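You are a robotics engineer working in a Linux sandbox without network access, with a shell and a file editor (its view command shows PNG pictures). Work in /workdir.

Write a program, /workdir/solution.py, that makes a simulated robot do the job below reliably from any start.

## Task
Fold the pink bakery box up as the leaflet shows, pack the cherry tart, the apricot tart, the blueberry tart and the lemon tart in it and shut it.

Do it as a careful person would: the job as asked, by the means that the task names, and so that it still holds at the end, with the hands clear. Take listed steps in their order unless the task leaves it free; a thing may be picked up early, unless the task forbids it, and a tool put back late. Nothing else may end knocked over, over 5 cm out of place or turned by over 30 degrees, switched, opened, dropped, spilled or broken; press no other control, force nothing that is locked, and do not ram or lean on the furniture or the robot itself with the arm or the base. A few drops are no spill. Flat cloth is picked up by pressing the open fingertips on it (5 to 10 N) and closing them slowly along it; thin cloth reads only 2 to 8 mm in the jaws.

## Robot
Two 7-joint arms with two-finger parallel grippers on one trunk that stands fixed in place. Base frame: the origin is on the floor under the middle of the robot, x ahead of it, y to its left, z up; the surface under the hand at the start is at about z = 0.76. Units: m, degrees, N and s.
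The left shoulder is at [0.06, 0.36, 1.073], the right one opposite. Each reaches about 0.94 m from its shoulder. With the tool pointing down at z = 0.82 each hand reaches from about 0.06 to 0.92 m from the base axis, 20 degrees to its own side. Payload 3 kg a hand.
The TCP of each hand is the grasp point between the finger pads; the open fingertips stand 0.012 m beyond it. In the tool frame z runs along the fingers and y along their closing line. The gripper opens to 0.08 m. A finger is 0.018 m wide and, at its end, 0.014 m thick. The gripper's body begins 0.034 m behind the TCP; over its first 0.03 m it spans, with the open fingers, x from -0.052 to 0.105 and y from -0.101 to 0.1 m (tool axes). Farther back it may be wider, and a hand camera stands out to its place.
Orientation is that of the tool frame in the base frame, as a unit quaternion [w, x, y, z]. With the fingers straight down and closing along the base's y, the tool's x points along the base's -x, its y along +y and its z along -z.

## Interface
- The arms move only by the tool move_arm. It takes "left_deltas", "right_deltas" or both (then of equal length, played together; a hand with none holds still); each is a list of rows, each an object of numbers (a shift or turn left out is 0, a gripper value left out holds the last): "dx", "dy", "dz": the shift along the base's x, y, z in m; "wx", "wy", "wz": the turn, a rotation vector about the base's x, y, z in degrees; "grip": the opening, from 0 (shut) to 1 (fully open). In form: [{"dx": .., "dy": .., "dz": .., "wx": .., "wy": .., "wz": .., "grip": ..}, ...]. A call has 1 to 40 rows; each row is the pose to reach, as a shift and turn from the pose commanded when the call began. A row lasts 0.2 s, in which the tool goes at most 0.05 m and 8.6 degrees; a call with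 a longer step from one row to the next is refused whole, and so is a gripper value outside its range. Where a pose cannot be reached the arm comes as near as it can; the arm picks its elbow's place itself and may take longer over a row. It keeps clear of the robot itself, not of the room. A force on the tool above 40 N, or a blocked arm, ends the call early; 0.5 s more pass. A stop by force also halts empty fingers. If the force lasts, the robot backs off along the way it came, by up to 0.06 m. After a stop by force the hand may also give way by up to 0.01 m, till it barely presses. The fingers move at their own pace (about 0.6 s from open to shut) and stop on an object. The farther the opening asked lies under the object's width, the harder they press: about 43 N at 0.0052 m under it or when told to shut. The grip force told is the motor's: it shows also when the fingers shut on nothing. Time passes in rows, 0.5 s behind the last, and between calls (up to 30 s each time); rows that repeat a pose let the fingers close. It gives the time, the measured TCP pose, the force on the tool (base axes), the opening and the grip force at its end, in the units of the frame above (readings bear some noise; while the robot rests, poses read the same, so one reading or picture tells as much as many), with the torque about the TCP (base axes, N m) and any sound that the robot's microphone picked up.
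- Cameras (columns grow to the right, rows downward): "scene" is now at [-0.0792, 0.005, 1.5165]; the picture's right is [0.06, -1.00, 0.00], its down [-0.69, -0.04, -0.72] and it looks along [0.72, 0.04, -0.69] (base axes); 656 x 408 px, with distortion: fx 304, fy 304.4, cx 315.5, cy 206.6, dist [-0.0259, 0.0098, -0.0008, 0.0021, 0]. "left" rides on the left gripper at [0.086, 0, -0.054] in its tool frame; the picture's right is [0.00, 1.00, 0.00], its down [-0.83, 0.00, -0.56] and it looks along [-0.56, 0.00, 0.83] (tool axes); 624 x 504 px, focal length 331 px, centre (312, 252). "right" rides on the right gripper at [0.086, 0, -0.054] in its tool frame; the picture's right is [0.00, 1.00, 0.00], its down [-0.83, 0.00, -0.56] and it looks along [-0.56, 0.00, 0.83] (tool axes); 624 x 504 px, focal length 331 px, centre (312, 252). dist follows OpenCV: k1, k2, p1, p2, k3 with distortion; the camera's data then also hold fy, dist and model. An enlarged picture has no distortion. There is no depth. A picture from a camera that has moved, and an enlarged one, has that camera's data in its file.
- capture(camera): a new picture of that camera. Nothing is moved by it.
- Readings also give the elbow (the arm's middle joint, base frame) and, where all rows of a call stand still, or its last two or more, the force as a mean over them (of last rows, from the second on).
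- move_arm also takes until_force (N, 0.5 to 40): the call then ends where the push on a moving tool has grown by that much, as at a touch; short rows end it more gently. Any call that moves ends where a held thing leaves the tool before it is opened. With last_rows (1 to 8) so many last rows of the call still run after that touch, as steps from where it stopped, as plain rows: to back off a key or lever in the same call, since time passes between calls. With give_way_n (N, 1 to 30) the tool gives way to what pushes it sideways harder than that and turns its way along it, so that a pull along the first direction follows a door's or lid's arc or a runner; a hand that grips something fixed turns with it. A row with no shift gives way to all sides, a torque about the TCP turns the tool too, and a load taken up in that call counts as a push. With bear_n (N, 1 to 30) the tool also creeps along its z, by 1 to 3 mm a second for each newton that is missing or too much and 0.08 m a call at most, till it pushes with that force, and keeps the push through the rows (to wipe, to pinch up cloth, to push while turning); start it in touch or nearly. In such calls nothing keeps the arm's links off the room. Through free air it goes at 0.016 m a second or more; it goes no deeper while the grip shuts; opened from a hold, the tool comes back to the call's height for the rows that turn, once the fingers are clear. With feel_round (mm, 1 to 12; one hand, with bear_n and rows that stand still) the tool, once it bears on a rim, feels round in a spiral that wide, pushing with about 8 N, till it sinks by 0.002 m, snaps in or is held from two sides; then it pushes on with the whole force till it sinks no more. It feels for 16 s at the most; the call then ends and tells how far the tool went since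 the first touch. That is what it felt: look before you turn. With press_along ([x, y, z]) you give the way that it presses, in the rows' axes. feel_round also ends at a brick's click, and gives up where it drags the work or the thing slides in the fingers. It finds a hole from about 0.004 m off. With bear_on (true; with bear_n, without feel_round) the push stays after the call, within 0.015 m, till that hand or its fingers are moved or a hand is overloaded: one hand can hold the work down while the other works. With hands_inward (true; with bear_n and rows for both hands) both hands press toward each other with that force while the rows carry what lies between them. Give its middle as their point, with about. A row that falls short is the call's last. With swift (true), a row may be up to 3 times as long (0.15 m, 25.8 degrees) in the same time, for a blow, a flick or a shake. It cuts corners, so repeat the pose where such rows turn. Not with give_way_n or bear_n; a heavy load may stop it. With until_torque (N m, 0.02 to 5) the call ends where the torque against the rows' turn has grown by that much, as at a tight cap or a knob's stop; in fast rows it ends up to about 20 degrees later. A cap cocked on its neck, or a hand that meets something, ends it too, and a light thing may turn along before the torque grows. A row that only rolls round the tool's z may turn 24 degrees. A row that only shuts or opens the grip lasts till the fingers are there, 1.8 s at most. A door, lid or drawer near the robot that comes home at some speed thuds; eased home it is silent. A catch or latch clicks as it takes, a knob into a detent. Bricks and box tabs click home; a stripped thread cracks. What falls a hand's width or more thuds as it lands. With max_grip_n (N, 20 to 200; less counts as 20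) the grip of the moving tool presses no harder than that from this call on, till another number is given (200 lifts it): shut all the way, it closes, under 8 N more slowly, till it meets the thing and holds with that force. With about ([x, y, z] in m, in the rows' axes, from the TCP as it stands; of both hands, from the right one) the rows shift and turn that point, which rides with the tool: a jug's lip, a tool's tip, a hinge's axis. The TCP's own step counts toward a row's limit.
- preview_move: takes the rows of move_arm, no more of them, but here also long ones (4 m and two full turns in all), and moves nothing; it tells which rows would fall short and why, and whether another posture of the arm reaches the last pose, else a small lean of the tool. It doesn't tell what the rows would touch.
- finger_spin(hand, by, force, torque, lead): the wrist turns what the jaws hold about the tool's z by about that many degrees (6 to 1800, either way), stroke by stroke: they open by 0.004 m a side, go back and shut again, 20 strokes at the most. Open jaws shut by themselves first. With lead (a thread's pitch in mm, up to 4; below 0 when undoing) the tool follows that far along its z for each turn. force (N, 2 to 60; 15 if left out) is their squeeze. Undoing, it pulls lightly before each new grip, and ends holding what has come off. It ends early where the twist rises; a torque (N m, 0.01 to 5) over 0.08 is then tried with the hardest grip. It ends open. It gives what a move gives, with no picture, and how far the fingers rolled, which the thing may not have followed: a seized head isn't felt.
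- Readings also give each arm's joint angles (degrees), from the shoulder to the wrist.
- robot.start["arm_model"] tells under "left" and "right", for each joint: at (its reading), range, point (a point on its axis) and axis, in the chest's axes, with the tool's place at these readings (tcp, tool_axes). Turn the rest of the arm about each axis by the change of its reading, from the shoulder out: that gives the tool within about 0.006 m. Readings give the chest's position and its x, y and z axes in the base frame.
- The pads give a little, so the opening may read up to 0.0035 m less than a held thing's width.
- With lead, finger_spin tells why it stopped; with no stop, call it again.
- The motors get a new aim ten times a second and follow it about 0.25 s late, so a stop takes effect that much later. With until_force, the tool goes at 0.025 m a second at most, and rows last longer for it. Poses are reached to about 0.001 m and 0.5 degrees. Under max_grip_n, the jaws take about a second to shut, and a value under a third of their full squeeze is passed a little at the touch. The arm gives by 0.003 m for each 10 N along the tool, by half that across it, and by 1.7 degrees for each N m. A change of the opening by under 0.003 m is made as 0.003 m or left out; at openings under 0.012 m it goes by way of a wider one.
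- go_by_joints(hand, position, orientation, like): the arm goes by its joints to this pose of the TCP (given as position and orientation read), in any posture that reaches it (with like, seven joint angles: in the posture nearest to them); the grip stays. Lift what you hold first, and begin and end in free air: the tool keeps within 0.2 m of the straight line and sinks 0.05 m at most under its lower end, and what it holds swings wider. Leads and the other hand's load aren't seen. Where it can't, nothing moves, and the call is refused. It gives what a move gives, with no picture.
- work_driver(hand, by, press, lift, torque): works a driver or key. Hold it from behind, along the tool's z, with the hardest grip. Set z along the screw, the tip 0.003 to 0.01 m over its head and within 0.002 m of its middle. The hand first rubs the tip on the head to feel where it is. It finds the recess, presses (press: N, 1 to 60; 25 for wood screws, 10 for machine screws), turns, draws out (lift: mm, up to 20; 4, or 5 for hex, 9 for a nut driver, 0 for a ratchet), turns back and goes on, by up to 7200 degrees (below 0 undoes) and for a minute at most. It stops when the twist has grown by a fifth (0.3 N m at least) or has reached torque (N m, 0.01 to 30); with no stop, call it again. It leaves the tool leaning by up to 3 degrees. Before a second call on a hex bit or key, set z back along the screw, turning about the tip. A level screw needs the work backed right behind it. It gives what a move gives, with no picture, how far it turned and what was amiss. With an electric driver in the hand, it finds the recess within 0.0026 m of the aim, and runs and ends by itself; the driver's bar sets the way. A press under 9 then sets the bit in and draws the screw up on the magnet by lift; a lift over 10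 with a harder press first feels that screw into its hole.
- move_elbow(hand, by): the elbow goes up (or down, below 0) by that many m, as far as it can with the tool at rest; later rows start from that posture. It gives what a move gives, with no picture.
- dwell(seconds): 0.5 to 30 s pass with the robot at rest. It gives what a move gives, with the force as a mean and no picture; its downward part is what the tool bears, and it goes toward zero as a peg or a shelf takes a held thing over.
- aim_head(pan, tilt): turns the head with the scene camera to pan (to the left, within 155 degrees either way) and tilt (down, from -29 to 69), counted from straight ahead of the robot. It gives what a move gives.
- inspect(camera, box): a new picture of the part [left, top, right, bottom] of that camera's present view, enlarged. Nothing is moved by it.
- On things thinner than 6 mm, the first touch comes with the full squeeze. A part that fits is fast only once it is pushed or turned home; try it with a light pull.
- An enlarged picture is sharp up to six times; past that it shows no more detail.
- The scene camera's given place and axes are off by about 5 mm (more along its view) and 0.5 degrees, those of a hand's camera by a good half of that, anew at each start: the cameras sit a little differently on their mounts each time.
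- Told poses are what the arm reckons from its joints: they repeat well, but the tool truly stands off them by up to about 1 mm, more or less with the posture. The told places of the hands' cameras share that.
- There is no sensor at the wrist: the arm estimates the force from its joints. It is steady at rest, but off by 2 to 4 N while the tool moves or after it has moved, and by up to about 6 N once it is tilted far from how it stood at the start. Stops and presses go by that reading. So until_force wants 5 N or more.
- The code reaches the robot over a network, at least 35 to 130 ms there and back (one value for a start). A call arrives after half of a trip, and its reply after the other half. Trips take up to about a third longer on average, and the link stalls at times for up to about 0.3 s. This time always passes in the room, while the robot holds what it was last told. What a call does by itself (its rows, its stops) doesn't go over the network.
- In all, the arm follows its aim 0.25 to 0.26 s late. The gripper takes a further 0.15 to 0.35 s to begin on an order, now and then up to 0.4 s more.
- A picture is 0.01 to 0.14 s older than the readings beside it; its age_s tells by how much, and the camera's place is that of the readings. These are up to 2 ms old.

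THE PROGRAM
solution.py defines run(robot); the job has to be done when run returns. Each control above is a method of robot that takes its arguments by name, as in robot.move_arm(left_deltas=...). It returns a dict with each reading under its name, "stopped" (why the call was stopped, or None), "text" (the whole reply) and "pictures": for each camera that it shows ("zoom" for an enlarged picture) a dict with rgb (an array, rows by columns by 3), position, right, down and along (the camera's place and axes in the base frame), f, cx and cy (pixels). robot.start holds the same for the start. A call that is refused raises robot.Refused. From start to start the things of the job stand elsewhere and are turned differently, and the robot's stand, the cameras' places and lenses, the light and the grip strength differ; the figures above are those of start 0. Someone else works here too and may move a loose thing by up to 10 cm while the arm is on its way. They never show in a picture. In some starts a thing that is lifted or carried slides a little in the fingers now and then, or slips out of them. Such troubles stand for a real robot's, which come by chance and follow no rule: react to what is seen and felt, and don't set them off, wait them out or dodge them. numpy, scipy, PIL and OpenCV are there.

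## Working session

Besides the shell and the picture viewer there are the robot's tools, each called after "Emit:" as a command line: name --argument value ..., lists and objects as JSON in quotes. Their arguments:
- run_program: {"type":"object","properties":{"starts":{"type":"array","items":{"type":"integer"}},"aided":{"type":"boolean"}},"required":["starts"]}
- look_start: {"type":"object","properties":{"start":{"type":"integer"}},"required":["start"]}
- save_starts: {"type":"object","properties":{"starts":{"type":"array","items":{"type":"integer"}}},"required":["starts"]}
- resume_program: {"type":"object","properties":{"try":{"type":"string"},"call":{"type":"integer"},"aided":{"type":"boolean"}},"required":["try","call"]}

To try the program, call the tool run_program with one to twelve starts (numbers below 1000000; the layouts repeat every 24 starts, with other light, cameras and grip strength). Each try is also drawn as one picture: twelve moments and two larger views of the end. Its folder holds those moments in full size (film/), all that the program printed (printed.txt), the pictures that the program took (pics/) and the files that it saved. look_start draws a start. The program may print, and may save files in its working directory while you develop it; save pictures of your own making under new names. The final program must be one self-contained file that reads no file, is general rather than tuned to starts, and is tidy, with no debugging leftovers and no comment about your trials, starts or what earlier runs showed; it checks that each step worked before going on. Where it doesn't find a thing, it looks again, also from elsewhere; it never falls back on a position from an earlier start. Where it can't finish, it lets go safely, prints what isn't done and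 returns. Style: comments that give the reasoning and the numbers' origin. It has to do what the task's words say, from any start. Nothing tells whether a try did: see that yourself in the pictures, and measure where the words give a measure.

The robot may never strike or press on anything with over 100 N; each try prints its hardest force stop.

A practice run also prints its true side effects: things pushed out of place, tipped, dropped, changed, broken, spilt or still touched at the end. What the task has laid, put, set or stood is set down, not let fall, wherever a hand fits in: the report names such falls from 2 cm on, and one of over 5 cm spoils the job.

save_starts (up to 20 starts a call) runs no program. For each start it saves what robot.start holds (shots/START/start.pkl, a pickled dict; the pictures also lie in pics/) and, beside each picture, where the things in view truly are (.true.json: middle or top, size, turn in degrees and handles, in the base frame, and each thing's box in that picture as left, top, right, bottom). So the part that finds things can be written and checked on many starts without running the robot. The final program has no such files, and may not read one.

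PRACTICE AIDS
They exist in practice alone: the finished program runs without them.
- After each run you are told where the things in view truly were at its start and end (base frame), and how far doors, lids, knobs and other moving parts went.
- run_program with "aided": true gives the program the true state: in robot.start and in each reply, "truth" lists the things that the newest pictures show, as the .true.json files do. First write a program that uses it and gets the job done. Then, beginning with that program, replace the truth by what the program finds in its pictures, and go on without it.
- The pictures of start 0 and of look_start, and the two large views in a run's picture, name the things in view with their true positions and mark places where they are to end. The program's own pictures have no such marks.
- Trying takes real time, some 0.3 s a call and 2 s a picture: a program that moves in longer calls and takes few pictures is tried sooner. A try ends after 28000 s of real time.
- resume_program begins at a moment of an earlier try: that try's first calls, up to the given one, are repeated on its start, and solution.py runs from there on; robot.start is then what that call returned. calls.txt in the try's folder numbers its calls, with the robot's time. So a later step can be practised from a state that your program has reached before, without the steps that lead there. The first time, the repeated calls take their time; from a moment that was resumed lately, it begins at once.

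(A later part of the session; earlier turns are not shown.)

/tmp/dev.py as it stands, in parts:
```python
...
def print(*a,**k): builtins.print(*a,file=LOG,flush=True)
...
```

```bash
cd /workdir && for s in 25 38 40 46; do echo $s; grep "^T" runs/071_start$s/log.txt | sed -E 's/ [0-9]+\.[0-9]:/ /g' | sort -k3,3; done
```

```text
25
T ap [46.0] 39.0/12.2! 46.2/1.1 46.2/1.7 46.2/1.4 46.2/1.5
T ap [46.0] 46.2/1.7! 46.2/1.1 46.2/1.3 46.2/1.0 46.2/1.4
T bl [46.0] 39.0/11.2! 46.5/0.3 46.2/0.5 46.2/0.5 46.2/0.7
T bl [46.0] 44.7/1.5! 44.7/1.5 44.7/1.2 44.7/1.2 44.7/1.5
T ch [46.0] 45.0/2.6! 45.0/2.6 45.0/2.7 45.0/2.0 45.0/2.7
T ch [46.0] 45.6/1.7! 45.6/2.3 45.6/1.7 45.6/2.0 45.6/1.5
T le [46.0] 39.3/12.5! 46.2/0.9 46.2/0.9 46.2/0.2 46.2/1.0
T le [46.0] 44.4/3.0! 44.4/2.2 44.4/3.4 44.4/3.0 44.4/2.4
T ap [47.0] 45.6/1.7 45.6/1.1 45.6/1.7 45.6/1.4 45.6/1.6
T ap [47.0] 46.8/1.1! 46.8/1.0 46.8/1.3 46.8/1.4 46.8/1.4
T bl [47.0] 45.0/1.3 48.0/0.1 48.0/0.0 48.0/0.2 48.0/0.0
T bl [47.0] 45.9/1.8! 45.9/1.1 45.9/1.5 45.9/1.3 45.9/1.5
T ch [47.0] 45.9/1.6! 45.9/1.6 45.9/1.6 45.9/2.0 45.9/1.7
T ch [47.0] 47.1/1.3! 47.1/1.4 47.1/1.8 47.1/1.1 47.1/1.7
T le [47.0] 45.9/2.0! 45.9/1.6 45.9/1.6 45.9/1.5 45.9/1.6
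T le [47.0] 47.1/1.1! 47.1/1.0 47.1/0.8 47.1/1.3 47.1/0.6
38
T ap [46.0] 40.3/11.1! 46.0/3.2 45.8/2.8 45.8/2.4 45.8/2.7
T ap [46.0] 40.7/11.0! 46.7/2.1 45.3/0.7 46.2/2.5 46.2/2.4
T bl [46.0] 45.1/3.1! 45.1/3.4 45.1/2.6 45.1/2.7 45.1/3.1
T bl [46.0] 46.2/2.4 46.2/1.7 46.2/2.1 46.2/2.4 46.2/2.0
T ch [46.0] 44.4/4.8! 44.4/4.1 44.4/3.6 44.4/4.2 44.4/4.4
T ch [46.0] 44.6/3.9! 44.4/3.7 44.4/3.5 44.4/3.8 44.4/4.3
T le [46.0] 44.4/4.9! 47.6/2.0 40.5/11.2 46.0/0.9 46.7/1.0
T le [46.0] 44.9/3.7! 44.9/3.7 44.9/3.2 44.9/2.9 44.9/4.0
T ap [47.0] 46.2/2.6! 46.2/2.4 46.2/2.4 46.2/2.7 46.2/2.5
T ap [47.0] 47.4/1.4 47.4/1.8 47.4/1.1 47.4/1.4 47.4/1.6
T bl [47.0] 46.7/1.6! 46.7/2.0 46.7/1.7 46.7/1.1 46.7/2.1
T bl [47.0] 46.7/2.5! 46.7/2.0 46.7/1.8 46.7/2.0 46.7/2.0
T ch [47.0] 41.4/10.4! 47.4/1.9 47.4/1.6 47.4/1.6 47.4/1.7
T ch [47.0] 45.8/2.9! 45.8/2.6 45.8/2.8 45.8/2.7 45.8/2.7
T le [47.0] 46.0/3.1! 45.8/3.3 45.8/3.0 45.5/3.6 45.8/2.6
T le [47.0] 46.0/3.2! 45.8/2.9 45.8/3.5 45.8/3.0 45.8/3.1
40
T ap [46.0] 40.2/12.1! 46.4/2.0 46.4/7.6 47.6/4.2 45.6/2.5
T ap [46.0] 40.6/12.0! 46.4/1.8 46.4/0.3 46.4/1.6 46.4/1.8
T bl [46.0] 40.6/11.5! 46.4/1.6 46.4/2.4 46.4/2.0 46.4/1.7
T bl [46.0] 44.9/3.4! 44.9/3.2 44.9/3.4 44.9/3.7 44.9/3.1
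T ch [46.0] 44.9/4.3! 44.5/3.7 44.5/3.8 44.5/3.3 44.5/4.2
T ch [46.0] 44.9/4.3! 44.9/3.5 44.9/3.7 44.9/3.2 44.9/3.7
T le [46.0] 40.6/12.5! 46.4/1.6 45.6/0.1 46.4/1.9 46.4/2.3
T le [46.0] 45.2/3.3! 44.9/2.6 44.9/3.0 44.9/3.1 44.9/2.6
T ap [47.0] 41.0/10.4! 46.8/0.6 47.6/0.2 47.2/1.9 47.2/1.5
T ap [47.0] 46.8/1.4! 46.4/2.2 46.4/1.9 46.4/2.4 46.4/2.1
T bl [47.0] 41.0/10.9! 47.2/1.0 47.2/1.4 47.2/1.4 47.2/1.4
T bl [47.0] 41.0/9.9! 47.2/1.3 47.2/1.2 47.2/0.8 47.2/0.7
T ch [47.0] 45.2/4.5! 48.4/7.8 47.2/0.9 46.4/0.3 47.6/0.1
T ch [47.0] 47.2/2.4 47.2/2.1 47.2/1.5 47.2/1.1 47.2/1.8
T le [47.0] 46.0/2.9! 46.0/2.2 46.0/2.5 46.0/2.6 46.0/2.4
T le [47.0] 46.4/1.9! 46.4/1.5 46.4/1.6 46.4/2.2 46.4/0.8
46
T ap [46.0] 46.3/1.8 46.3/2.2 46.3/2.2 46.3/2.3 46.3/2.0
T ap [46.0] 46.3/2.1 46.3/1.9 46.3/2.0 46.3/2.2 46.3/2.3
T bl [46.0] 45.6/2.7! 45.6/3.1 45.6/3.4 45.6/3.0 45.6/3.5
T bl [46.0] 46.4/3.0 46.4/1.7 46.4/2.1 46.4/2.4 46.4/2.2
T ch [46.0] 40.4/12.2! 46.5/2.9 40.0/10.9 46.3/2.1 46.3/2.3
T ch [46.0] 45.8/2.7! 45.8/2.2 45.8/2.1 45.8/2.7 45.8/2.8
T le [46.0] 40.6/12.7! 45.9/0.9 46.3/2.9 46.3/2.4 46.3/1.7
T le [46.0] 46.1/2.2! 46.1/2.3 46.1/2.2 46.1/2.6 46.1/2.5
T ap [47.0] 46.5/2.2! 46.5/2.2 46.5/2.1 46.5/1.9 46.5/1.9
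T ap [47.0] 46.5/2.3! 46.5/2.0 46.5/1.6 46.5/1.9 46.5/2.7
T bl [47.0] 46.5/2.4! 46.5/2.2 46.4/2.9 46.4/2.8 46.5/2.2
T bl [47.0] 46.7/1.9! 46.7/1.8 46.7/2.2 46.7/1.5 46.7/2.1
T ch [47.0] 46.5/2.2! 46.4/2.1 46.4/2.2 46.5/2.0 46.4/1.6
T ch [47.0] 47.2/1.5 47.2/1.8 47.2/1.5 47.2/1.5 47.2/1.7
T le [47.0] 46.4/2.5! 46.4/2.3 46.4/2.2 46.4/1.8 46.4/2.1
T le [47.0] 47.2/1.6 47.1/1.6 47.2/1.7 47.2/1.2 47.2/1.3
```

```bash
cd /workdir && cat > /tmp/e1.py <<'E'
from sub import *
import inspect, sub as S
print(inspect.getsource(S))
E
PYTHONPATH=. python3 /tmp/e1.py; cat src/p2_eyes.py
```

```text
def sub(f,*pairs):
    f='/workdir/'+f; s=open(f).read()
    for a,b in zip(pairs[::2],pairs[1::2]):
        assert s.count(a)==1,(f,a,s.count(a))
        s=s.replace(a,b)
    open(f,'w').write(s)
def between(f,a,b,new):
    f='/workdir/'+f; s=open(f).read(); i=s.index(a); j=s.index(b,i+1) if b else len(s); open(f,'w').write(s[:i]+new+s[j:])

# The blank, measured in pictures of it. u runs across it and v from its front to its lid,
# both from the middle of the base.
TABLE = 0.76
CARD = 0.003
LEVEL = TABLE + 0.0013        # the creases lie in the middle of the card
SIDE, END = 0.0915, 0.0765    # the base's creases
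EAR = 0.0733                  # the ears' creases
WALL = 0.0512                 # height of a wall
LID = 0.1431                  # from the lid's crease to the flap's
WING = 0.087                  # the wings' creases
BALANCE = 0.055               # v of the blank's centre of mass
LEFT, RIGHT, FRONT, BACK = -1, 1, -1, 1


def both_halves(half):
    return half + [(-u, v) for u, v in reversed(half)]


def panel_table():
    """Name -> (parent, a point of its crease, the way out from the crease, outline)."""
    top, lid = -END - WALL, END + WALL
    inner = [(0.0885, -0.1345), (0.0858, -0.1836), (0.067, -0.1836), (0.065, -0.1863),
             (0.034, -0.1863), (0.032, -0.1836)]
    panels = {
        "base": (None, (0, 0), (0, 1), both_halves([(SIDE, -END), (SIDE, END)])),
        "front": ("base", (0, -END), (0, -1), both_halves([(0.0925, -END), (0.0925, top)])),
        "top": ("front", (0, top), (0, -1), both_halves([(0.0925, top), (0.0925, -0.1345)])),
        "inner": ("top", (0, -0.1345), (0, -1), both_halves(inner)),
        "back": ("base", (0, END), (0, 1), both_halves([(0.091, END), (0.091, lid)])),
        "lid": ("back", (0, lid), (0, 1), both_halves([(WING, lid), (WING, lid + LID)])),
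        "flap": ("lid", (0, lid + LID), (0, 1), both_halves([(0.082, lid + LID), (0.0704, 0.313)])),
    }
    wing = [(0.007, 0), (0.008, 0.008), (0.0125, 0.017), (0.022, 0.025), (0.034, 0.033),
            (0.052, 0.043), (0.12, 0.043), (0.1355, 0)]
    ear = [(0.0945, EAR), (0.0945, 0.1326), (0.130, 0.1326), (0.1405, 0.113), (0.1405, EAR)]
    for s in (LEFT, RIGHT):
        side = [(SIDE, -0.075), (SIDE + 0.051, -0.075), (SIDE + 0.051, 0.075), (SIDE, 0.075)]
        panels["side", s] = ("base", (s * SIDE, 0), (s, 0), [(s * u, v) for u, v in side])
        panels["wing", s] = ("lid", (s * WING, 0), (s, 0), [(s * (WING + u), lid + v) for v, u in wing])
        for e in (FRONT, BACK):
            panels["ear", s, e] = (("side", s), (0, e * EAR), (0, e), [(s * u, e * v) for u, v in ear])
    return {name: (parent, np.append(crease, 0.0), np.append(out, 0.0), np.pad(outline, ((0, 0), (0, 1))))
            for name, (parent, crease, out, outline) in panels.items()}


PANELS = panel_table()


def rim_points():
    """Points every 6 mm along all outlines: their panels' numbers, places and directions, and whether
    they lie on a cut edge rather than on a crease between two panels."""
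    outlines = [outline for *_, outline in PANELS.values()]
    found = []
    for number, outline in enumerate(outlines):
        for a, b in zip(outline, np.roll(outline, -1, 0)):
            length = np.linalg.norm(b - a)
            count = max(1, int(length / 0.006))
            for point in a + (b - a) * (np.arange(count)[:, None] + 0.5) / count:
                gaps = [cv2.pointPolygonTest(np.float32(other[:, :2]), tuple(point[:2]), True) for other in outlines]
                found.append((number, point, (b - a) / length, sorted(gaps)[-2] < -0.0003))
    return map(np.array, zip(*found))


RIM_PANEL, RIM, RIM_WAY, RIM_CUT = rim_points()


class Box(dict):
    """Where the box is ("x", "y", "yaw") and how far each panel is folded. The creases on either side
    of the narrow "top" cannot be told apart, so "inner" is their sum."""

    def but(self, changes):
        return Box({**self, **changes})

    def shifted(self, by):
        return self.but({"x": self["x"] + by[0], "y": self["y"] + by[1]})

    def facing(self):
        """The box as it lies, or end for end if its lid is to the right. Its base is alike either way."""
        return self.but({"yaw": wrap(2 * self["yaw"]) / 2})

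    @property
    def axes(self):
        return turn(Z * self["yaw"])

    def at(self, u, v, height=0.0):
        return np.array([self["x"], self["y"], LEVEL]) + self.axes @ [u, v, height]

    def apart(self, other):
        """How far the base or the lid lies from where it does with another box."""
        return max(np.linalg.norm(self.at(0, v) - other.at(0, v)) for v in (0, 0.15))

    def frames(self):
        """For each panel the turn and shift that take it from the flat blank to where it is."""
        frames = {"base": (self.axes, self.at(0, 0))}
        for name, (parent, crease, out, _) in PANELS.items():
            if parent:
                axes, origin = frames[parent]
                fold = turn(np.cross(out, Z) * (self["inner"] / 2 if name in ("top", "inner") else self[name]))
                frames[name] = axes @ fold, origin + axes @ (crease - fold @ crease)
        return frames

    def outlines(self):
        return [PANELS[name][3] @ axes.T + origin for name, (axes, origin) in self.frames().items()]

    def rim(self):
        """The rim points, their directions and their panels' normals."""
        axes, origins = (np.array(part)[RIM_PANEL] for part in zip(*self.frames().values()))
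        return np.einsum("nij,nj->ni", axes, RIM) + origins, np.einsum("nij,nj->ni", axes, RIM_WAY), axes[:, :, 2]


def sample(image, pixels, border=0.0):
    return cv2.remap(image, pixels.astype(np.float32), None, cv2.INTER_LINEAR, borderValue=border)


class Picture:
    """A hand camera's picture with its pinkness (1 card, 0 anything else) and what the robot hides."""

    def __init__(self, shot, mount, robot_parts):
        self.rgb, self.mount, self.f = shot["rgb"], mount, shot["f"]
        self.place = np.array(shot["position"])
        self.axes = np.array([shot["right"], shot["down"], shot["along"]])
        self.centre = np.array([shot["cx"], shot["cy"]])
        # Logarithms make light and shade drop out and a colour cast a mere offset.
        self.log = np.log(self.rgb.astype(np.float32) + 10)
        self.open = 1 - self.cover([cv2.convexHull(self.project(part).astype(np.float32))[:, 0]
                                    for part in robot_parts]).astype(np.float32)
        pink = cv2.GaussianBlur(self.log @ np.float32([1, -2, 1]), (0, 0), 0.7)
        levels = np.array([-0.12, 0.35])   # table and card under white light
        seen = pink[self.open > 0][::7]
        for _ in range(4):
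            groups = seen[seen < levels.mean()], seen[seen >= levels.mean()]
            levels = [np.median(group) if len(group) > 300 else level for group, level in zip(groups, levels)]
            levels = np.array([levels[0], max(levels[1], levels[0] + 0.25)])
        self.pink = np.clip((pink - levels[0]) / (levels[1] - levels[0]), 0, 1).astype(np.float32)

    def project(self, points, mount=None):
        """Pixels of points. The mount is how far the camera is shifted and turned from its data."""
        mount = self.mount if mount is None else mount
        local = ((points - self.place) @ self.axes.T - mount[:3]) @ turn(mount[3:])
        return self.centre + self.f * local[..., :2] / np.maximum(local[..., 2:], 0.01)

    def cover(self, polygons):
        mask = np.zeros(self.rgb.shape[:2], np.uint8)
        for polygon in polygons:
            cv2.fillPoly(mask, [np.round(polygon * 16).astype(np.int32)], 1, shift=4)
        return mask

    def shadow(self, box):
        return self.cover(map(self.project, box.outlines()))

    def plan(self, image, middle, half, step):
        """An image as seen from straight above at the height of middle: rows along x, columns along y."""
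        offsets = np.arange(-round(half / step), round(half / step) + 1) * step
        points = middle + offsets[:, None, None] * X + offsets[None, :, None] * Y
        return sample(image, self.project(points)), points

    def agreement(self, box):
        """How much more pink than not there is where the box would be, in pixels."""
        return float(((2 * self.pink - 1) * self.open)[self.shadow(box) > 0].sum())

    def bears_out(self, box):
        """Whether no shift of the box would agree clearly better. This also works from close by,
        where too little of the contour shows for a fit."""
        shifts = [far * turn(Z * way) @ X for far in (0.02, 0.05, 0.09) for way in range(0, 360, 45)]
        return max(self.agreement(box.shifted(by)) for by in shifts) < self.agreement(box) + 2000

    def ear_line(self, box, ear):
        """From 0 to 1: how clearly an ear's upper edge shows, as a line of bare core against the pink."""
        axes, origin = box.frames()[ear]
        pixels = self.project(np.linspace(*PANELS[ear][3][3:], 12) @ axes.T + origin)[None]
        return float(((1 - sample(self.pink, pixels)) * sample(self.open, pixels)).mean())

    def edges(self, box, reach):
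        """Looks up to reach pixels across the box's contour for the step from card to no card.
        Gives the rim points that found it, their outward directions, the pixels where they belong,
        and how many had a clear view."""
        points, ways, normals = box.rim()
        pixels = self.project(points)
        way = self.project(points + 1e-3 * ways) - pixels
        out = way[:, ::-1] * [1, -1] / np.linalg.norm(way, axis=1, keepdims=True)
        shadow = self.shadow(box).astype(np.float32)
        probe = sample(shadow, pixels[:, None] + np.array([-6, -3, -2, 2, 3, 6])[:, None] * out[:, None])
        ahead, behind = probe[:, 3:].mean(1), probe[:, :3].mean(1)
        out[ahead > behind] *= -1
        # A crease is pink all round, but at a cut edge the pink ends with the face that the camera sees.
        normals *= np.sign(((self.place - points) * normals).sum(1, keepdims=True))
        bulge = ((self.project(points + CARD / 2 * normals) - pixels) * out).sum(1)
        bulge = np.where(RIM_CUT, bulge, abs(bulge))
        offsets = np.arange(-reach - 3, reach + 3.1, 0.5)
        lines = pixels[:, None] + (bulge[:, None] + offsets)[..., None] * out[:, None]
        clear = (abs(ahead - behind) > 0.9) & (sample(self.open, lines).min(1) > 0.99)
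        pink = sample(self.pink, lines)
        steps = np.lib.stride_tricks.sliding_window_view(pink, 13, 1) @ np.sign(np.arange(6, -7, -1)) / 6
        best = np.argmax(steps - 0.2 * abs(offsets[6:-6]) / reach, 1)
        rows = np.arange(len(best))
        found = np.flatnonzero(clear & (steps[rows, best] > 0.5))
        window = pink[rows[:, None], best[:, None] + np.arange(13)][found]
        inside, outside = window[:, :2].mean(1), window[:, -2:].mean(1)
        filled = (window.mean(1) - outside) / np.maximum(inside - outside, 0.3)
        exact = offsets[6:-6][best[found]] + (filled - 0.5) * 6.5
        return found, out[found], pixels[found] + exact[:, None] * out[found], clear.sum()


def search(picture, box, middle, turns):
    """Slides and turns the box's contour over the pink of a picture, in steps of 4 mm."""
    step, half = 0.004, 0.36
    vote = np.where(picture.pink > 0.5, 1, -0.4).astype(np.float32) * picture.open
    field, points = picture.plan(vote, middle, half + 0.24, step)
    # The walls are drawn where this camera would see them on the table.
    eye = picture.place
    flat = [eye + (outline - eye) * (eye[2] - LEVEL) / (eye[2] - outline[:, 2:]) - box.at(0, 0)
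            for outline in box.outlines()]
    best = (-np.inf,)
    for by in turns:
        shape = np.zeros((2 * round(half / step) + 1,) * 2, np.uint8)
        for outline in flat:
            cells = ((outline @ turn(Z * by).T)[:, 1::-1] + half) / step
            cv2.fillPoly(shape, [np.round(cells * 16).astype(np.int32)], 1, shift=4)
        template = 2.0 * shape - cv2.dilate(shape, np.ones((9, 9), np.uint8))
        scores = cv2.matchTemplate(field, template.astype(np.float32), cv2.TM_CCORR)
        row, column = np.unravel_index(scores.argmax(), scores.shape)
        x, y, _ = points[row + len(shape) // 2, column + len(shape) // 2]
        best = max(best, (scores.max(), x, y, wrap(box["yaw"] + by)))
    return box.but(dict(zip(("x", "y", "yaw"), best[1:])))


def fit(pictures, box, leeway, mounts=(), reaches=(12, 8, 5, 3, 3)):
    """Draws the box's contour onto the pink's by robust least squares. leeway tells which of the
    box's numbers may change, and by how much. The given camera mounts are corrected as well.
    Returns the box and the share of its contour that lies within 1.5 pixels of an edge."""
    mount_leeway = [0.003] * 3 + [0.3] * 3    # as the cameras' data state
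    scale = np.array([*leeway.values()] + mount_leeway * len(mounts))
    start = np.concatenate([[box[name] for name in leeway], *mounts])

    def settle(change):
        values = start + change * scale
        for k, mount in enumerate(mounts):
            mount[:] = values[len(leeway) + 6 * k:][:6]
        return box.but(dict(zip(leeway, values)))

    def misses(change, edges):
        points = settle(change).rim()[0]
        return np.concatenate([((picture.project(points[found]) - goal) * out).sum(1)
                               for picture, (found, out, goal, _) in zip(pictures, edges)])

    change = np.zeros(len(scale))
    for reach in reaches:
        edges = [picture.edges(settle(change), reach) for picture in pictures]
        miss = misses(change, edges)
        slope = np.array([(misses(change + 0.01 * unit, edges) - miss) / 0.01 for unit in np.eye(len(scale))])
        step = np.zeros(len(scale))
        for _ in range(5):
            # Neighbouring points err alike, so each counts as if it were good to 2 pixels only.
            weighted = slope * 0.25 / (1 + ((miss + step @ slope) / (reach / 4)) ** 2)
            step = -np.linalg.solve(weighted @ slope.T + np.eye(len(scale)), weighted @ miss + change)
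        change += step
    support = (abs(misses(change, edges)) < 1.5).sum() / max(100, sum(edge[3] for edge in edges))
    return settle(change), support


# Colours as log(red / green) and log(green / blue), measured in pictures. Tarts in packing order.
TARTS = {"cherry": (1.3, 0.1), "apricot": (0.7, 1.5), "blueberry": (0.36, -0.19), "lemon": (0.25, 1.65)}
OTHER_COLOURS = [(0.38, 0.6), (0.5, 0.05), (0.15, 0.2)]   # pastry, card, table and tin
TART_TOP = TABLE + 0.0225     # of a filling, on the tray or in the box


def find_tarts(picture, middle):
    """The middles of the fillings (discs of 20 mm radius in a pastry rim) that a picture shows."""
    step = 0.0015
    chroma, points = picture.plan(-np.diff(picture.log), middle * [1, 1, 0] + Z * TART_TOP, 0.4, step)
    seen = sample(picture.open, picture.project(points)) > 0.99
    colours = np.float32([*TARTS.values(), *OTHER_COLOURS])
    kind = np.array([((chroma - colour) ** 2) @ np.float32([2, 1]) for colour in colours]).argmin(0)
    radius = np.hypot(*np.mgrid[-18:19, -18:19]) * step

    def share(mask, low, high):
        ring = ((radius >= low) & (radius < high)).astype(np.float32)
        return cv2.filter2D(mask.astype(np.float32), -1, ring / ring.sum(), borderType=cv2.BORDER_CONSTANT)

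    crust = np.minimum(2 * share(chroma[..., 1] > 0.25, 0.021, 0.025), 1) * (share(seen, 0, 0.023) > 0.99)
    found = {}
    for number, name in enumerate(TARTS):
        filling = (kind == number) & seen
        score = (share(filling, 0, 0.018) - share(filling, 0.023, 0.027)) * crust
        if score.max() > 0.6:
            near = np.linalg.norm(points - points.reshape(-1, 3)[score.argmax()], axis=2) < 0.024
            found[name] = points[near & filling].mean(0)
    return found


def rim_colours(picture, place):
    """log(green / blue) all round the pastry rim of a tart, if it is at place."""
    ring = place + 0.0225 * np.array([turn(Z * angle) @ X for angle in range(0, 360, 10)])
    return -np.diff(sample(picture.log, picture.project(ring)[None]))[0, :, 1]


def find_table_edge(pictures):
    """The x of the table's near edge: the sharpest change of colour that runs all along y."""
    steps = []
    for picture in pictures:
        middle = np.array([0.6, picture.place[1], TABLE])
        colour, points = picture.plan(picture.log, middle, 0.25, 0.002)
        usable = picture.plan(picture.open * (picture.pink < 0.5), middle, 0.25, 0.002)[0] > 0.99
        change = colour[:-4] - colour[4:]
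        change[~(usable[:-4] & usable[4:])] = np.nan
        steps.append(change)
    steps = np.concatenate(steps, 1)
    sharpness = [np.linalg.norm(np.nanmedian(row, 0)) if np.isfinite(row).sum() > 150 else 0 for row in steps]
    return points[2 + np.argmax(np.convolve(sharpness, np.ones(3), "same")), 0, 0]
```

```bash
cd /workdir && cat src/p3_watch.py
```

```text
class Watch:
    """What the robot knows of the box, the tarts and the table, and how it looks at them."""

    def __init__(self, robot):
        self.robot = robot
        self.arms = Arms(robot)
        self.mounts = {hand: np.zeros(6) for hand in HANDS}
        self.box = Box(dict.fromkeys(["x", "y", "yaw", *PANELS], 0.0))
        self.edge = None      # x of the table's near edge
        self.tarts = {}       # last seen places
        self.tray = None      # its middle and axes
        self.packing_place = None    # the box as it stood when it had been put beside the tray

    def robot_parts(self, hand):
        """Point sets whose hulls cover what of the robot can get into a hand's picture."""
        def block(xs, ys, zs):
            return np.array([(x, y, z) for x in xs for y in ys for z in zs])

        parts = []
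        for which in HANDS:
            place, axes = self.arms.pose(which)
            pad = self.arms.opening(which) / 2
            own = [np.vstack([block((-0.011, 0.011), (s * (pad - 0.001), s * (pad + thick)), [z])
                              for thick, z in ((0.015, 0.013), (0.028, -0.034))]) for s in (-1, 1)]
            if which != hand:
                own += [block((-0.033, 0.033), (-0.105, 0.105), (-0.034, -0.11)),
                        block((-0.055, 0.11), (-0.03, 0.03), (-0.05, -0.11)),
                        block((-0.055, 0.055), (-0.055, 0.055), (-0.11, -0.28))]
            parts += [points @ axes.T + place for points in own]
        return parts

    def picture(self, hand):
        shot = self.robot.capture(camera=hand)["pictures"][hand]
        return Picture(shot, self.mounts[hand], self.robot_parts(hand))

    def view(self, hand, x, y, yaw=0.0, lean=14.0, height=0.36):
        """A picture from above (x, y). From 0.36 m the whole blank fits in, at about 1 mm a pixel."""
        self.clear(hand)
        self.arms.view(hand, np.array([x, y, TABLE + height]), yaw, lean)
        return self.picture(hand)

    def roof(self):
        """A TCP height at which a hand passes over the box."""
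        return max(LEVEL + WALL, np.vstack(self.box.outlines())[:, 2].max()) + 0.05

    def clear(self, hand):
        place, _ = self.arms.aim[hand]
        if place[2] < self.roof() - 0.01:
            self.arms.rise(hand, self.roof() - place[2] + 0.01)

    def travel(self, hand, place, axes, opening):
        """To a pose above the work, over the box rather than through it."""
        self.clear(hand)
        over = np.array([*place[:2], max(place[2], self.roof())])
        self.arms.fly(hand, [(over, axes, opening), (place, axes)])

    def park(self, hand, away=0.45):
        """Aside from the box, high enough to pass over anything on the table."""
        s = 1 if hand == "left" else -1
        place = np.array([0.5, self.box["y"] + s * away, TABLE + 0.26])
        if np.linalg.norm(place - self.arms.aim[hand][0]) > 0.02:
            self.travel(hand, place, upright(-60 * s), 0.0)

    def survey(self):
        """Finds the blank, the tarts and the table's edge, and how the cameras truly sit."""
        pictures = [self.view("left", 0.6, 0.22)]
        self.find_tray(pictures[0])
        for x, y in ((0.6, -0.28), (0.6, -0.55), (0.75, -0.3)):
            picture = self.view("right", x, y)
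            pictures.append(picture)
            rough = search(picture, self.box, picture.place * [1, 1, 0] + [0.1, 0, LEVEL], range(0, 360, 5))
            box, support = fit([picture], rough, {"x": 0.02, "y": 0.02, "yaw": 5})
            if support > 0.3:
                break
        else:
            raise GiveUp("no flat pink box was found")
        self.box = box
        self.edge = find_table_edge(pictures)
        # A camera's error turns with its hand, so views from opposite sides tell it from the box's place.
        x, y, _ = box.at(0, 0.06)
        pictures = [self.view("right", x - 0.04, y), self.view("right", x + 0.03, y - 0.05, 180, 20)]
        self.arms.view("right", np.array([0.55, y - 0.3, TABLE + 0.36]), 90)
        pictures += [self.view("left", x - 0.03, y + 0.25, -90, 5), self.view("left", x - 0.08, y + 0.2)]
        self.box, _ = fit(pictures, box, {"x": 0.02, "y": 0.02, "yaw": 5}, list(self.mounts.values()))
        self.park("left")

    def find_tray(self, picture):
        """Finds the tray by its tarts, looking from further places until all four are seen."""
        seen = {}
        for y in (0.4, 0.05, 0.6, None):
            seen.update(find_tarts(picture, picture.place + 0.1 * X))
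            if len(seen) == len(TARTS):
                # The tarts stand in a rectangle that is longer the way the tray is.
                places = np.array([*seen.values()])
                self.tarts, self.tray = seen, (places.mean(0), np.linalg.svd(places - places.mean(0))[2][:2].T)
                return
            if y is not None:
                picture = self.view("left", 0.68, y)
        raise GiveUp("only these tarts were found: " + ", ".join(seen))

    def tray_gap(self, points):
        """How far points keep from the tray, which measures 0.19 by 0.145 m."""
        middle, axes = self.tray
        return (abs((points - middle) @ axes) - [0.095, 0.0725]).max(-1)

    def likeliest(self, picture, box, name):
        """Tries all angles of a panel, and with the front or back wall those of what hangs on it.
        Where the picture does not tell them apart, the expected ones win."""
        names = {"front": ["front", "inner"], "back": ["back", "lid"]}.get(name, [name])
        limits = {"front": (-3, 95), "inner": (-3, 183), "back": (-3, 95)}
        step = 3 if len(names) == 1 else 8

        def angles(name):
            low, high = limits.get(name, (-40, 125))
            return [angle for angle in box[name] + np.arange(-60, 61) * step if low < angle < high]

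        def merit(trial):
            line = 500 * picture.ear_line(trial, name) if name[0] == "ear" else 0
            return picture.agreement(trial) + line - 2 * sum(abs(trial[name] - box[name]) for name in names)

        return max((box.but(dict(zip(names, values))) for values in itertools.product(*map(angles, names))), key=merit), names

    def match(self, picture, box, unsure=()):
        """Fits the box to a picture. The panels in unsure may stand at any angle."""
        leeway = {"x": 0.01, "y": 0.01, "yaw": 3.0}
        box, _ = fit([picture], box, leeway, reaches=(12, 8, 5))
        leeway.update({name: 2.0 for name in PANELS if box[name]})
        for name in unsure:
            box, names = self.likeliest(picture, box, name)
            leeway.update(dict.fromkeys(names, 6.0))
        return fit([picture], box, leeway, reaches=(8, 5, 3, 3))

    def look(self, *unsure, hand="right", u=0.0, v=-0.06):
        """Finds the box anew, from above the point that lies u beyond its middle and v to the left.
        A true fit has 85 % of its contour or more on edges; a poorer one gets a second opinion."""
        fits = []
        for dx, dy in ((-0.04, 0.0), (-0.09, -0.05), (0.02, -0.08)):
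            x, y, _ = self.box.facing().at(u, v)
            picture = self.view(hand, x + dx, y + (dy if hand == "right" else -dy))
            fits.append(self.match(picture, self.box, unsure))
            if fits[-1][1] < 0.8:
                moved = search(picture, self.box, self.box.at(0, 0), range(-45, 46, 5))
                fits.append(self.match(picture, moved, unsure))
            box, support = max(fits, key=lambda fitted: fitted[1])
            if support > 0.75:
                break
        if support < 0.5:
            raise Snag("the box does not look as it should")
        self.box = box

    def confirm(self, *unsure, **where):
        """Looks again once a hand holds the box, in case it was moved while that hand was on its way."""
        before = self.box
        self.look(*unsure, **where)
        if self.box.apart(before) > 0.015:
            raise Snag("the box has moved")
```

```bash
cd /workdir && sed -n 1,270p src/p4_fold.py
```

```text
def tool(box, yaw, lean=0.0):
    """A hand's orientation at the box. At yaw 90 or -90 it closes along u, with its camera
    toward the front or the lid; with lean above 0 its fingers point toward the front."""
    return box.axes @ turn(-X * lean) @ upright(yaw)


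def tip_ways(lean):
    """For a hand with this lean, in (v, height): along the fingers, and square to them upward."""
    return np.array([-sin(lean), -cos(lean)]), np.sign(lean) * np.array([-cos(lean), sin(lean)])


class Flat:
    """A panel that lies on the table and is folded by the back of an upright finger."""

    def __init__(self, box, u, v, out, length, axes):
        self.crease, self.out, self.length, self.axes = box.at(u, v), box.axes @ out, length, axes

    def outside(self, gap=0.0):
        """The pose with the fingertip on the table, 8 mm off the panel's edge."""
        return self.crease + self.out * (self.length + 0.008 + FINGER + gap / 2) + Z * (TIP + TABLE - LEVEL), self.axes

    def pushing(self, angle, first, depth):
        """The pose that keeps the panel at angle. Up to 90 degrees its edge rests against the
        finger, depth above the tip at the first angle and 9 mm at the last; then the tip's
        corner bears on its back."""
        along = cos(angle) * self.out + sin(angle) * Z
        back = sin(angle) * self.out - cos(angle) * Z
        if angle <= 90:
            tip = self.length * along - Z * np.interp(angle, [first, 90], [depth, 0.009])
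        else:
            tip = (self.length - 0.009) * along
        return self.crease + tip + CARD / 2 * back + FINGER * self.out + TIP * Z, self.axes


class Fold(Watch):
    """The steps of the leaflet. The box lies with its lid to the left, so that the left hand
    can pin it there while the right one folds."""

    def pin_pose(self, spot, axes):
        lean = np.degrees(np.arccos(-axes[2, 2]))
        # A leaning fingertip touches with its edge, 9 mm off its middle.
        return spot + Z * (CARD / 2 + TIP * cos(lean) + 0.009 * sin(lean)) - axes[:, 2] * [TIP, TIP, 0], axes

    def touch_down(self, hand, place, axes, opening):
        """Lowers a hand till it touches what should be at place."""
        self.travel(hand, place + Z * 0.06, axes, opening)
        self.arms.enter(hand, place + Z * 0.008, axes)
        if not self.arms.feel(hand, -Z * 0.015):
            raise Snag("the %s hand found no card to press on" % hand)

    def pin(self, hand, spot, axes, opening=FULL):
        """Pins flat card under both fingertips. 25 N hold against a crease and stay well under the
        robot's 40 N stop."""
        self.touch_down(hand, *self.pin_pose(spot, axes), opening)
        self.arms.bear(hand, 25)

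    def pinch(self, hand, place, axes, opening, aside=np.zeros(3), thickness=CARD, **options):
        """Takes upright card between the jaws, coming down from aside where it may lean that way."""
        self.travel(hand, place + aside + Z * 0.05, axes, opening)
        self.arms.enter(hand, place + aside, axes)
        self.arms.move(hand, [(place + aside * part, axes, opening * part) for part in (0.75, 0.5, 0.25, 0, 0)],
                       **options)
        if not 0.4 * thickness < self.arms.opening(hand) < 2 * thickness:
            raise Snag("the %s hand did not get hold of the card" % hand)

    def let_go(self, hand):
        """Frees a hand from whatever it pins or holds."""
        if self.arms.aim[hand][0][2] < self.roof() - 0.01:
            self.arms.release(hand, max(0.032, self.arms.opening(hand)))
            self.clear(hand)

    def touch_edge(self, hand, panel, gap=0.0, height=-0.004):
        """Lowers a fingertip outside a panel to height (for flat card, till it bears on the table) and
        brings it up to the edge. Gives how far that lies from where it was seen."""
        arms = self.arms
        start, _ = panel.outside(gap)
        arms.fly(hand, [(start + Z * (max(0, height) + above), panel.axes, gap) for above in (0.03, 0.016, 0.007)])
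        arms.move(hand, [(start + Z * height, panel.axes)], step=0.0015, until_force=6)
        overhang = self.edge - (panel.crease + panel.out * panel.length)[0]
        if arms.pose(hand)[0][2] < start[2] - 0.002 and overhang < 0.012:
            # The finger has gone down beside the table, and would meet that before the card.
            arms.fly(hand, [(start + Z * 0.0008, panel.axes)])
        arms.feel(hand, -panel.out * 0.016)
        # Rubbing on the table can pass for the touch, so the finger pushes on till it gets no farther.
        for _ in range(4):
            before = arms.pose(hand)[0]
            arms.move(hand, [arms.aim[hand]] * 4, bear_n=10, press_along=list(-panel.out))
            off = (arms.pose(hand)[0] - start) @ panel.out + 0.008
            if off < -0.012:
                break
            if (before - arms.pose(hand)[0]) @ panel.out < 0.0025:
                return off
        raise Snag("the panel's edge was not felt")

    def pry(self, hand, panel, rises, gap=0.0):
        """Gets a panel off the table: the finger presses on its edge with 10 N and takes it up by
        friction. The edge creeps down the finger meanwhile, so it is done in two strokes."""
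        arms = self.arms
        self.travel(hand, panel.outside(gap)[0] + Z * 0.05, panel.axes, gap)
        felt = panel.crease + panel.out * (self.touch_edge(hand, panel, gap) + gap / 2)
        arms.shift(hand, Z * rises[0], step=0.001, bear_n=10, press_along=list(-panel.out))
        arms.shift(hand, panel.out * 0.012, step=0.006)
        arms.aim[hand] = arms.pose(hand)
        self.touch_edge(hand, panel, gap, height=0.001)
        arms.shift(hand, Z * (rises[1] - 0.001), step=0.001, bear_n=10, press_along=list(-panel.out))
        panel.crease = felt
        tip = arms.pose(hand)[0] - TIP * Z - felt
        angle = np.degrees(np.arccos(np.clip((tip @ panel.out - FINGER + 0.0005) / panel.length, -1, 1)))
        if not 20 < angle < 66:
            raise Snag("the panel slid off the finger")
        depth = panel.length * sin(angle) - 0.001 - tip[2]
        arms.move(hand, [panel.pushing(to, angle, depth) for to in np.linspace(angle + 4, 70, 5)])
        place = arms.aim[hand][0]
        arms.fly(hand, [(place + panel.out * 0.02 + Z * 0.005, panel.axes), (place + panel.out * 0.025 + Z * 0.05, panel.axes)])

    def crease(self, hand, panel, top, seconds, back):
        """Bends a lifted panel to top and waits, since the card's set grows for some seconds."""
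        def at(angle):
            return panel.pushing(angle, 30, 0.012)

        start = at(30)[0] + panel.out * 0.012
        self.travel(hand, start + Z * 0.06, panel.axes, 0.0)
        self.arms.enter(hand, start, panel.axes)
        self.arms.move(hand, [*map(at, range(30, top, 8)), *[at(top)] * (2 + 5 * seconds)])
        self.arms.move(hand, [*map(at, range(top, back, -12)), at(back)])
        self.arms.fly(hand, [at(min(back, 65)), (at(min(back, 65))[0] + panel.out * 0.01 + Z * 0.05, panel.axes)])

    def came_up(self, name, expected, **where):
        """Looks at a creased panel. If it is no higher than prying leaves it, the finger has passed over it;
        then it counts as flat, and is pried up again."""
        self.box[name] = expected
        self.look(name, **where)
        if self.box[name] < 40:
            self.box[name] = 0.0
        return self.box[name] > 0

    # Placing the box

    def margins(self, box, shifts, left=(), right=(), supported=(), clear=()):
        """For each shift of the box, the least margin by which the poses left and right are in reach,
        the points in supported over the table, and the card and the points in clear off the tray."""
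        margins = [self.arms.slack(hand, place + shifts, axes) + 0.004
                   for hand, poses in zip(HANDS, (left, right)) for place, axes, *_ in poses]
        supported = [*supported, box.at(0, 0) - 0.045 * X, box.at(0, BALANCE) - 0.05 * X]
        margins += [point[0] + shifts[:, 0] - self.edge for point in supported]
        margins += [self.tray_gap(point + shifts) for point in (*clear, *np.vstack(box.outlines()), *box.rim()[0][::6])]
        return np.minimum(np.min(margins, 0), 0.02)

    def better_place(self, needs, yaws):
        """Where the box should go, at one of these yaws (the first for choice), for the needs of the
        next step. None if it will do where it is."""
        shifts = np.pad(np.mgrid[-0.2:0.2:81j, -0.3:0.45:151j].reshape(2, -1).T, ((0, 0), (0, 1)))
        options = []
        for yaw in yaws:
            box = self.box.but({"yaw": yaw})
            margins = self.margins(box, shifts, **needs(box))
            merits = margins - 0.02 * np.linalg.norm(shifts, axis=1) - 0.0008 * abs(yaw - yaws[0])
            merits -= 0.15 * np.maximum(0, -0.35 - box["y"] - shifts[:, 1])   # things stand at the table's right end
            options.append((merits.max(), margins[merits.argmax()], box.shifted(shifts[merits.argmax()])))
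        _, margin, box = max(options, key=lambda option: option[0])
        here = self.margins(self.box, np.zeros((1, 3)), **needs(self.box))[0]
        return None if abs(wrap(self.box["yaw"] - box["yaw"])) < 7 and here > min(0.003, margin - 0.004) else box

    def route(self, *stops):
        """Places of the box on its way through stops (centre of mass, turn from now on), each shifted
        to the right as far as it takes to pass the tray."""
        def gap(box):
            return self.tray_gap(box.rim()[0]).min()

        corners = np.array([[*middle[:2], angle] for middle, angle in [(self.box.at(0, BALANCE), 0), *stops]])
        boxes = []
        for a, b in zip(corners, corners[1:]):
            for x, y, angle in np.linspace(a, b, int(np.linalg.norm((b - a) / [0.015, 0.015, 6])) + 2)[1:]:
                box = self.box.but({"yaw": self.box["yaw"] + angle})
                boxes.append(box.shifted([x, y] - box.at(0, BALANCE)[:2]))
        least = min(0.012, gap(self.box), gap(boxes[-1])) - 0.001
        for box in boxes:
            while gap(box) < least:
                box = box.shifted(-0.003 * Y)
            yield box

    def drag(self, goal):
        """Moves the flat blank under a fingertip, which it follows by about 92 %, without turning."""
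        self.touch_down("right", *self.pin_pose(self.box.at(0, 0.02), upright(0)), 0.0)
        self.arms.shift("right", -Z * 0.004)
        place, axes = self.arms.aim["right"]
        self.arms.move("right", [(place + (box.at(0, 0) - self.box.at(0, 0)) / 0.92, axes)
                                 for box in self.route((goal.at(0, BALANCE), 0))], step=0.01)
        self.box = goal

    def station(self, yaw, needs):
        """Brings the box to about that yaw, at a place that suits the next step."""
        for _ in range(5):
            goal = self.better_place(needs, [yaw, yaw + 5, yaw + 10])
            if goal is None:
                return
            self.carry(goal)
            self.look(v=0.05)
        raise Snag("the box did not come to its place")

    def carry(self, goal):
        """Slides the box toward goal by a wall, turning it as far as the wrist allows. It turns about
        its centre of mass, and the lid sweeps over the table."""
        arms, box = self.arms, self.box
        wanted = wrap(goal["yaw"], -90) - wrap(box["yaw"], -90)
        if box["inner"] > 160:
            spot, yaws, thickness = (0, -0.073, 0.038), (0, 180), 0.01
        else:
            spot, yaws, thickness = (-SIDE * np.sign(cos(box["yaw"])), 0.03, 0.038), (-90, 90), CARD
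        low, high = arms.yaw_range("right", box.at(0, 0))
        yaws = sorted((wrap(box["yaw"] + yaw, (low + high) / 2) for yaw in yaws), key=abs)
        by, yaw = max(((np.clip(wanted, low - yaw, high - yaw), yaw) for yaw in yaws if low < yaw < high),
                      key=lambda choice: abs(choice[0]))
        stops = [(goal.at(0, BALANCE), by)]
        if abs(wanted) > 40:
            # Both ends of the blank reach 0.27 m from there; the leaflet stands 0.37 m from the edge.
            pivot = np.array([self.edge + 0.075, box.at(0, BALANCE)[1], LEVEL])
            while self.tray_gap(pivot) < 0.285:
                pivot[1] -= 0.005
            stops = [(pivot, 0), (pivot, by)] + stops * bool(by == wanted)
        way = [(there.at(*spot) + Z * 0.0005, upright(yaw + there["yaw"] - box["yaw"])) for there in self.route(*stops)]
        self.pinch("right", box.at(*spot), upright(yaw), 0.05, thickness=thickness, max_grip_n=25)
        try:
            arms.move("right", way, step=0.02, loaded=True)
        finally:
            now, axes = arms.pose("right")
            turned = box.but({"yaw": wrap(box["yaw"] + arms.lean_and_yaw("right", now, axes)[3] - yaw)})
            self.box = turned.shifted(now - turned.at(*spot))
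        self.let_go("right")

    # The sides

    def base_pin(self, box):
        return box.at(0.008, 0.05), turn(Z * 20) @ tool(box, -90, 28)

    def end_pin(self, box):
        """On the panel beyond the base's left end, shifted so as to stay over the table."""
        return box.at(np.clip(0.0013 * box["yaw"], -0.03, 0.03), 0.17), tool(box, -90, 18)

    def side_panel(self, box, s, v):
        return Flat(box, s * SIDE, v, s * X, 0.051, tool(box, 90))

    def sides(self, below):
        """The sides that stand at less than below, with their names and where they are in facing()."""
        flip = 1 if abs(self.box["yaw"]) < 90 else -1
        return [(("side", s * flip), s) for s in (RIGHT, LEFT) if self.box["side", s * flip] < below]

    def side_needs(self, box):
        box = box.facing()
        end, axes = self.end_pin(box)
        return dict(left=[self.pin_pose(*self.base_pin(box)), self.pin_pose(end, axes)],
                    right=[self.side_panel(box, RIGHT, v).outside() for v in (-0.055, 0.03)],
                    supported=[end - 0.048 * X])

    def lift_sides(self):
        for _ in range(4):
            self.look()
            goal = self.better_place(self.side_needs, [self.box["yaw"]])
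            if goal is None:
                break
            self.drag(goal)
        # Pinned any farther from the crease, the base comes up instead of the side.
        self.pin("left", *self.base_pin(self.box.facing()))
        self.confirm()
        for name, s in self.sides(22):
            self.pry("right", self.side_panel(self.box.facing(), s, -0.055), (0.022, 0.030))
            self.box[name] = 33.0
            # Seen from over the base, the near side would look alike at any angle up to this one.
            self.look(name, u=-0.1)
        self.let_go("left")
```

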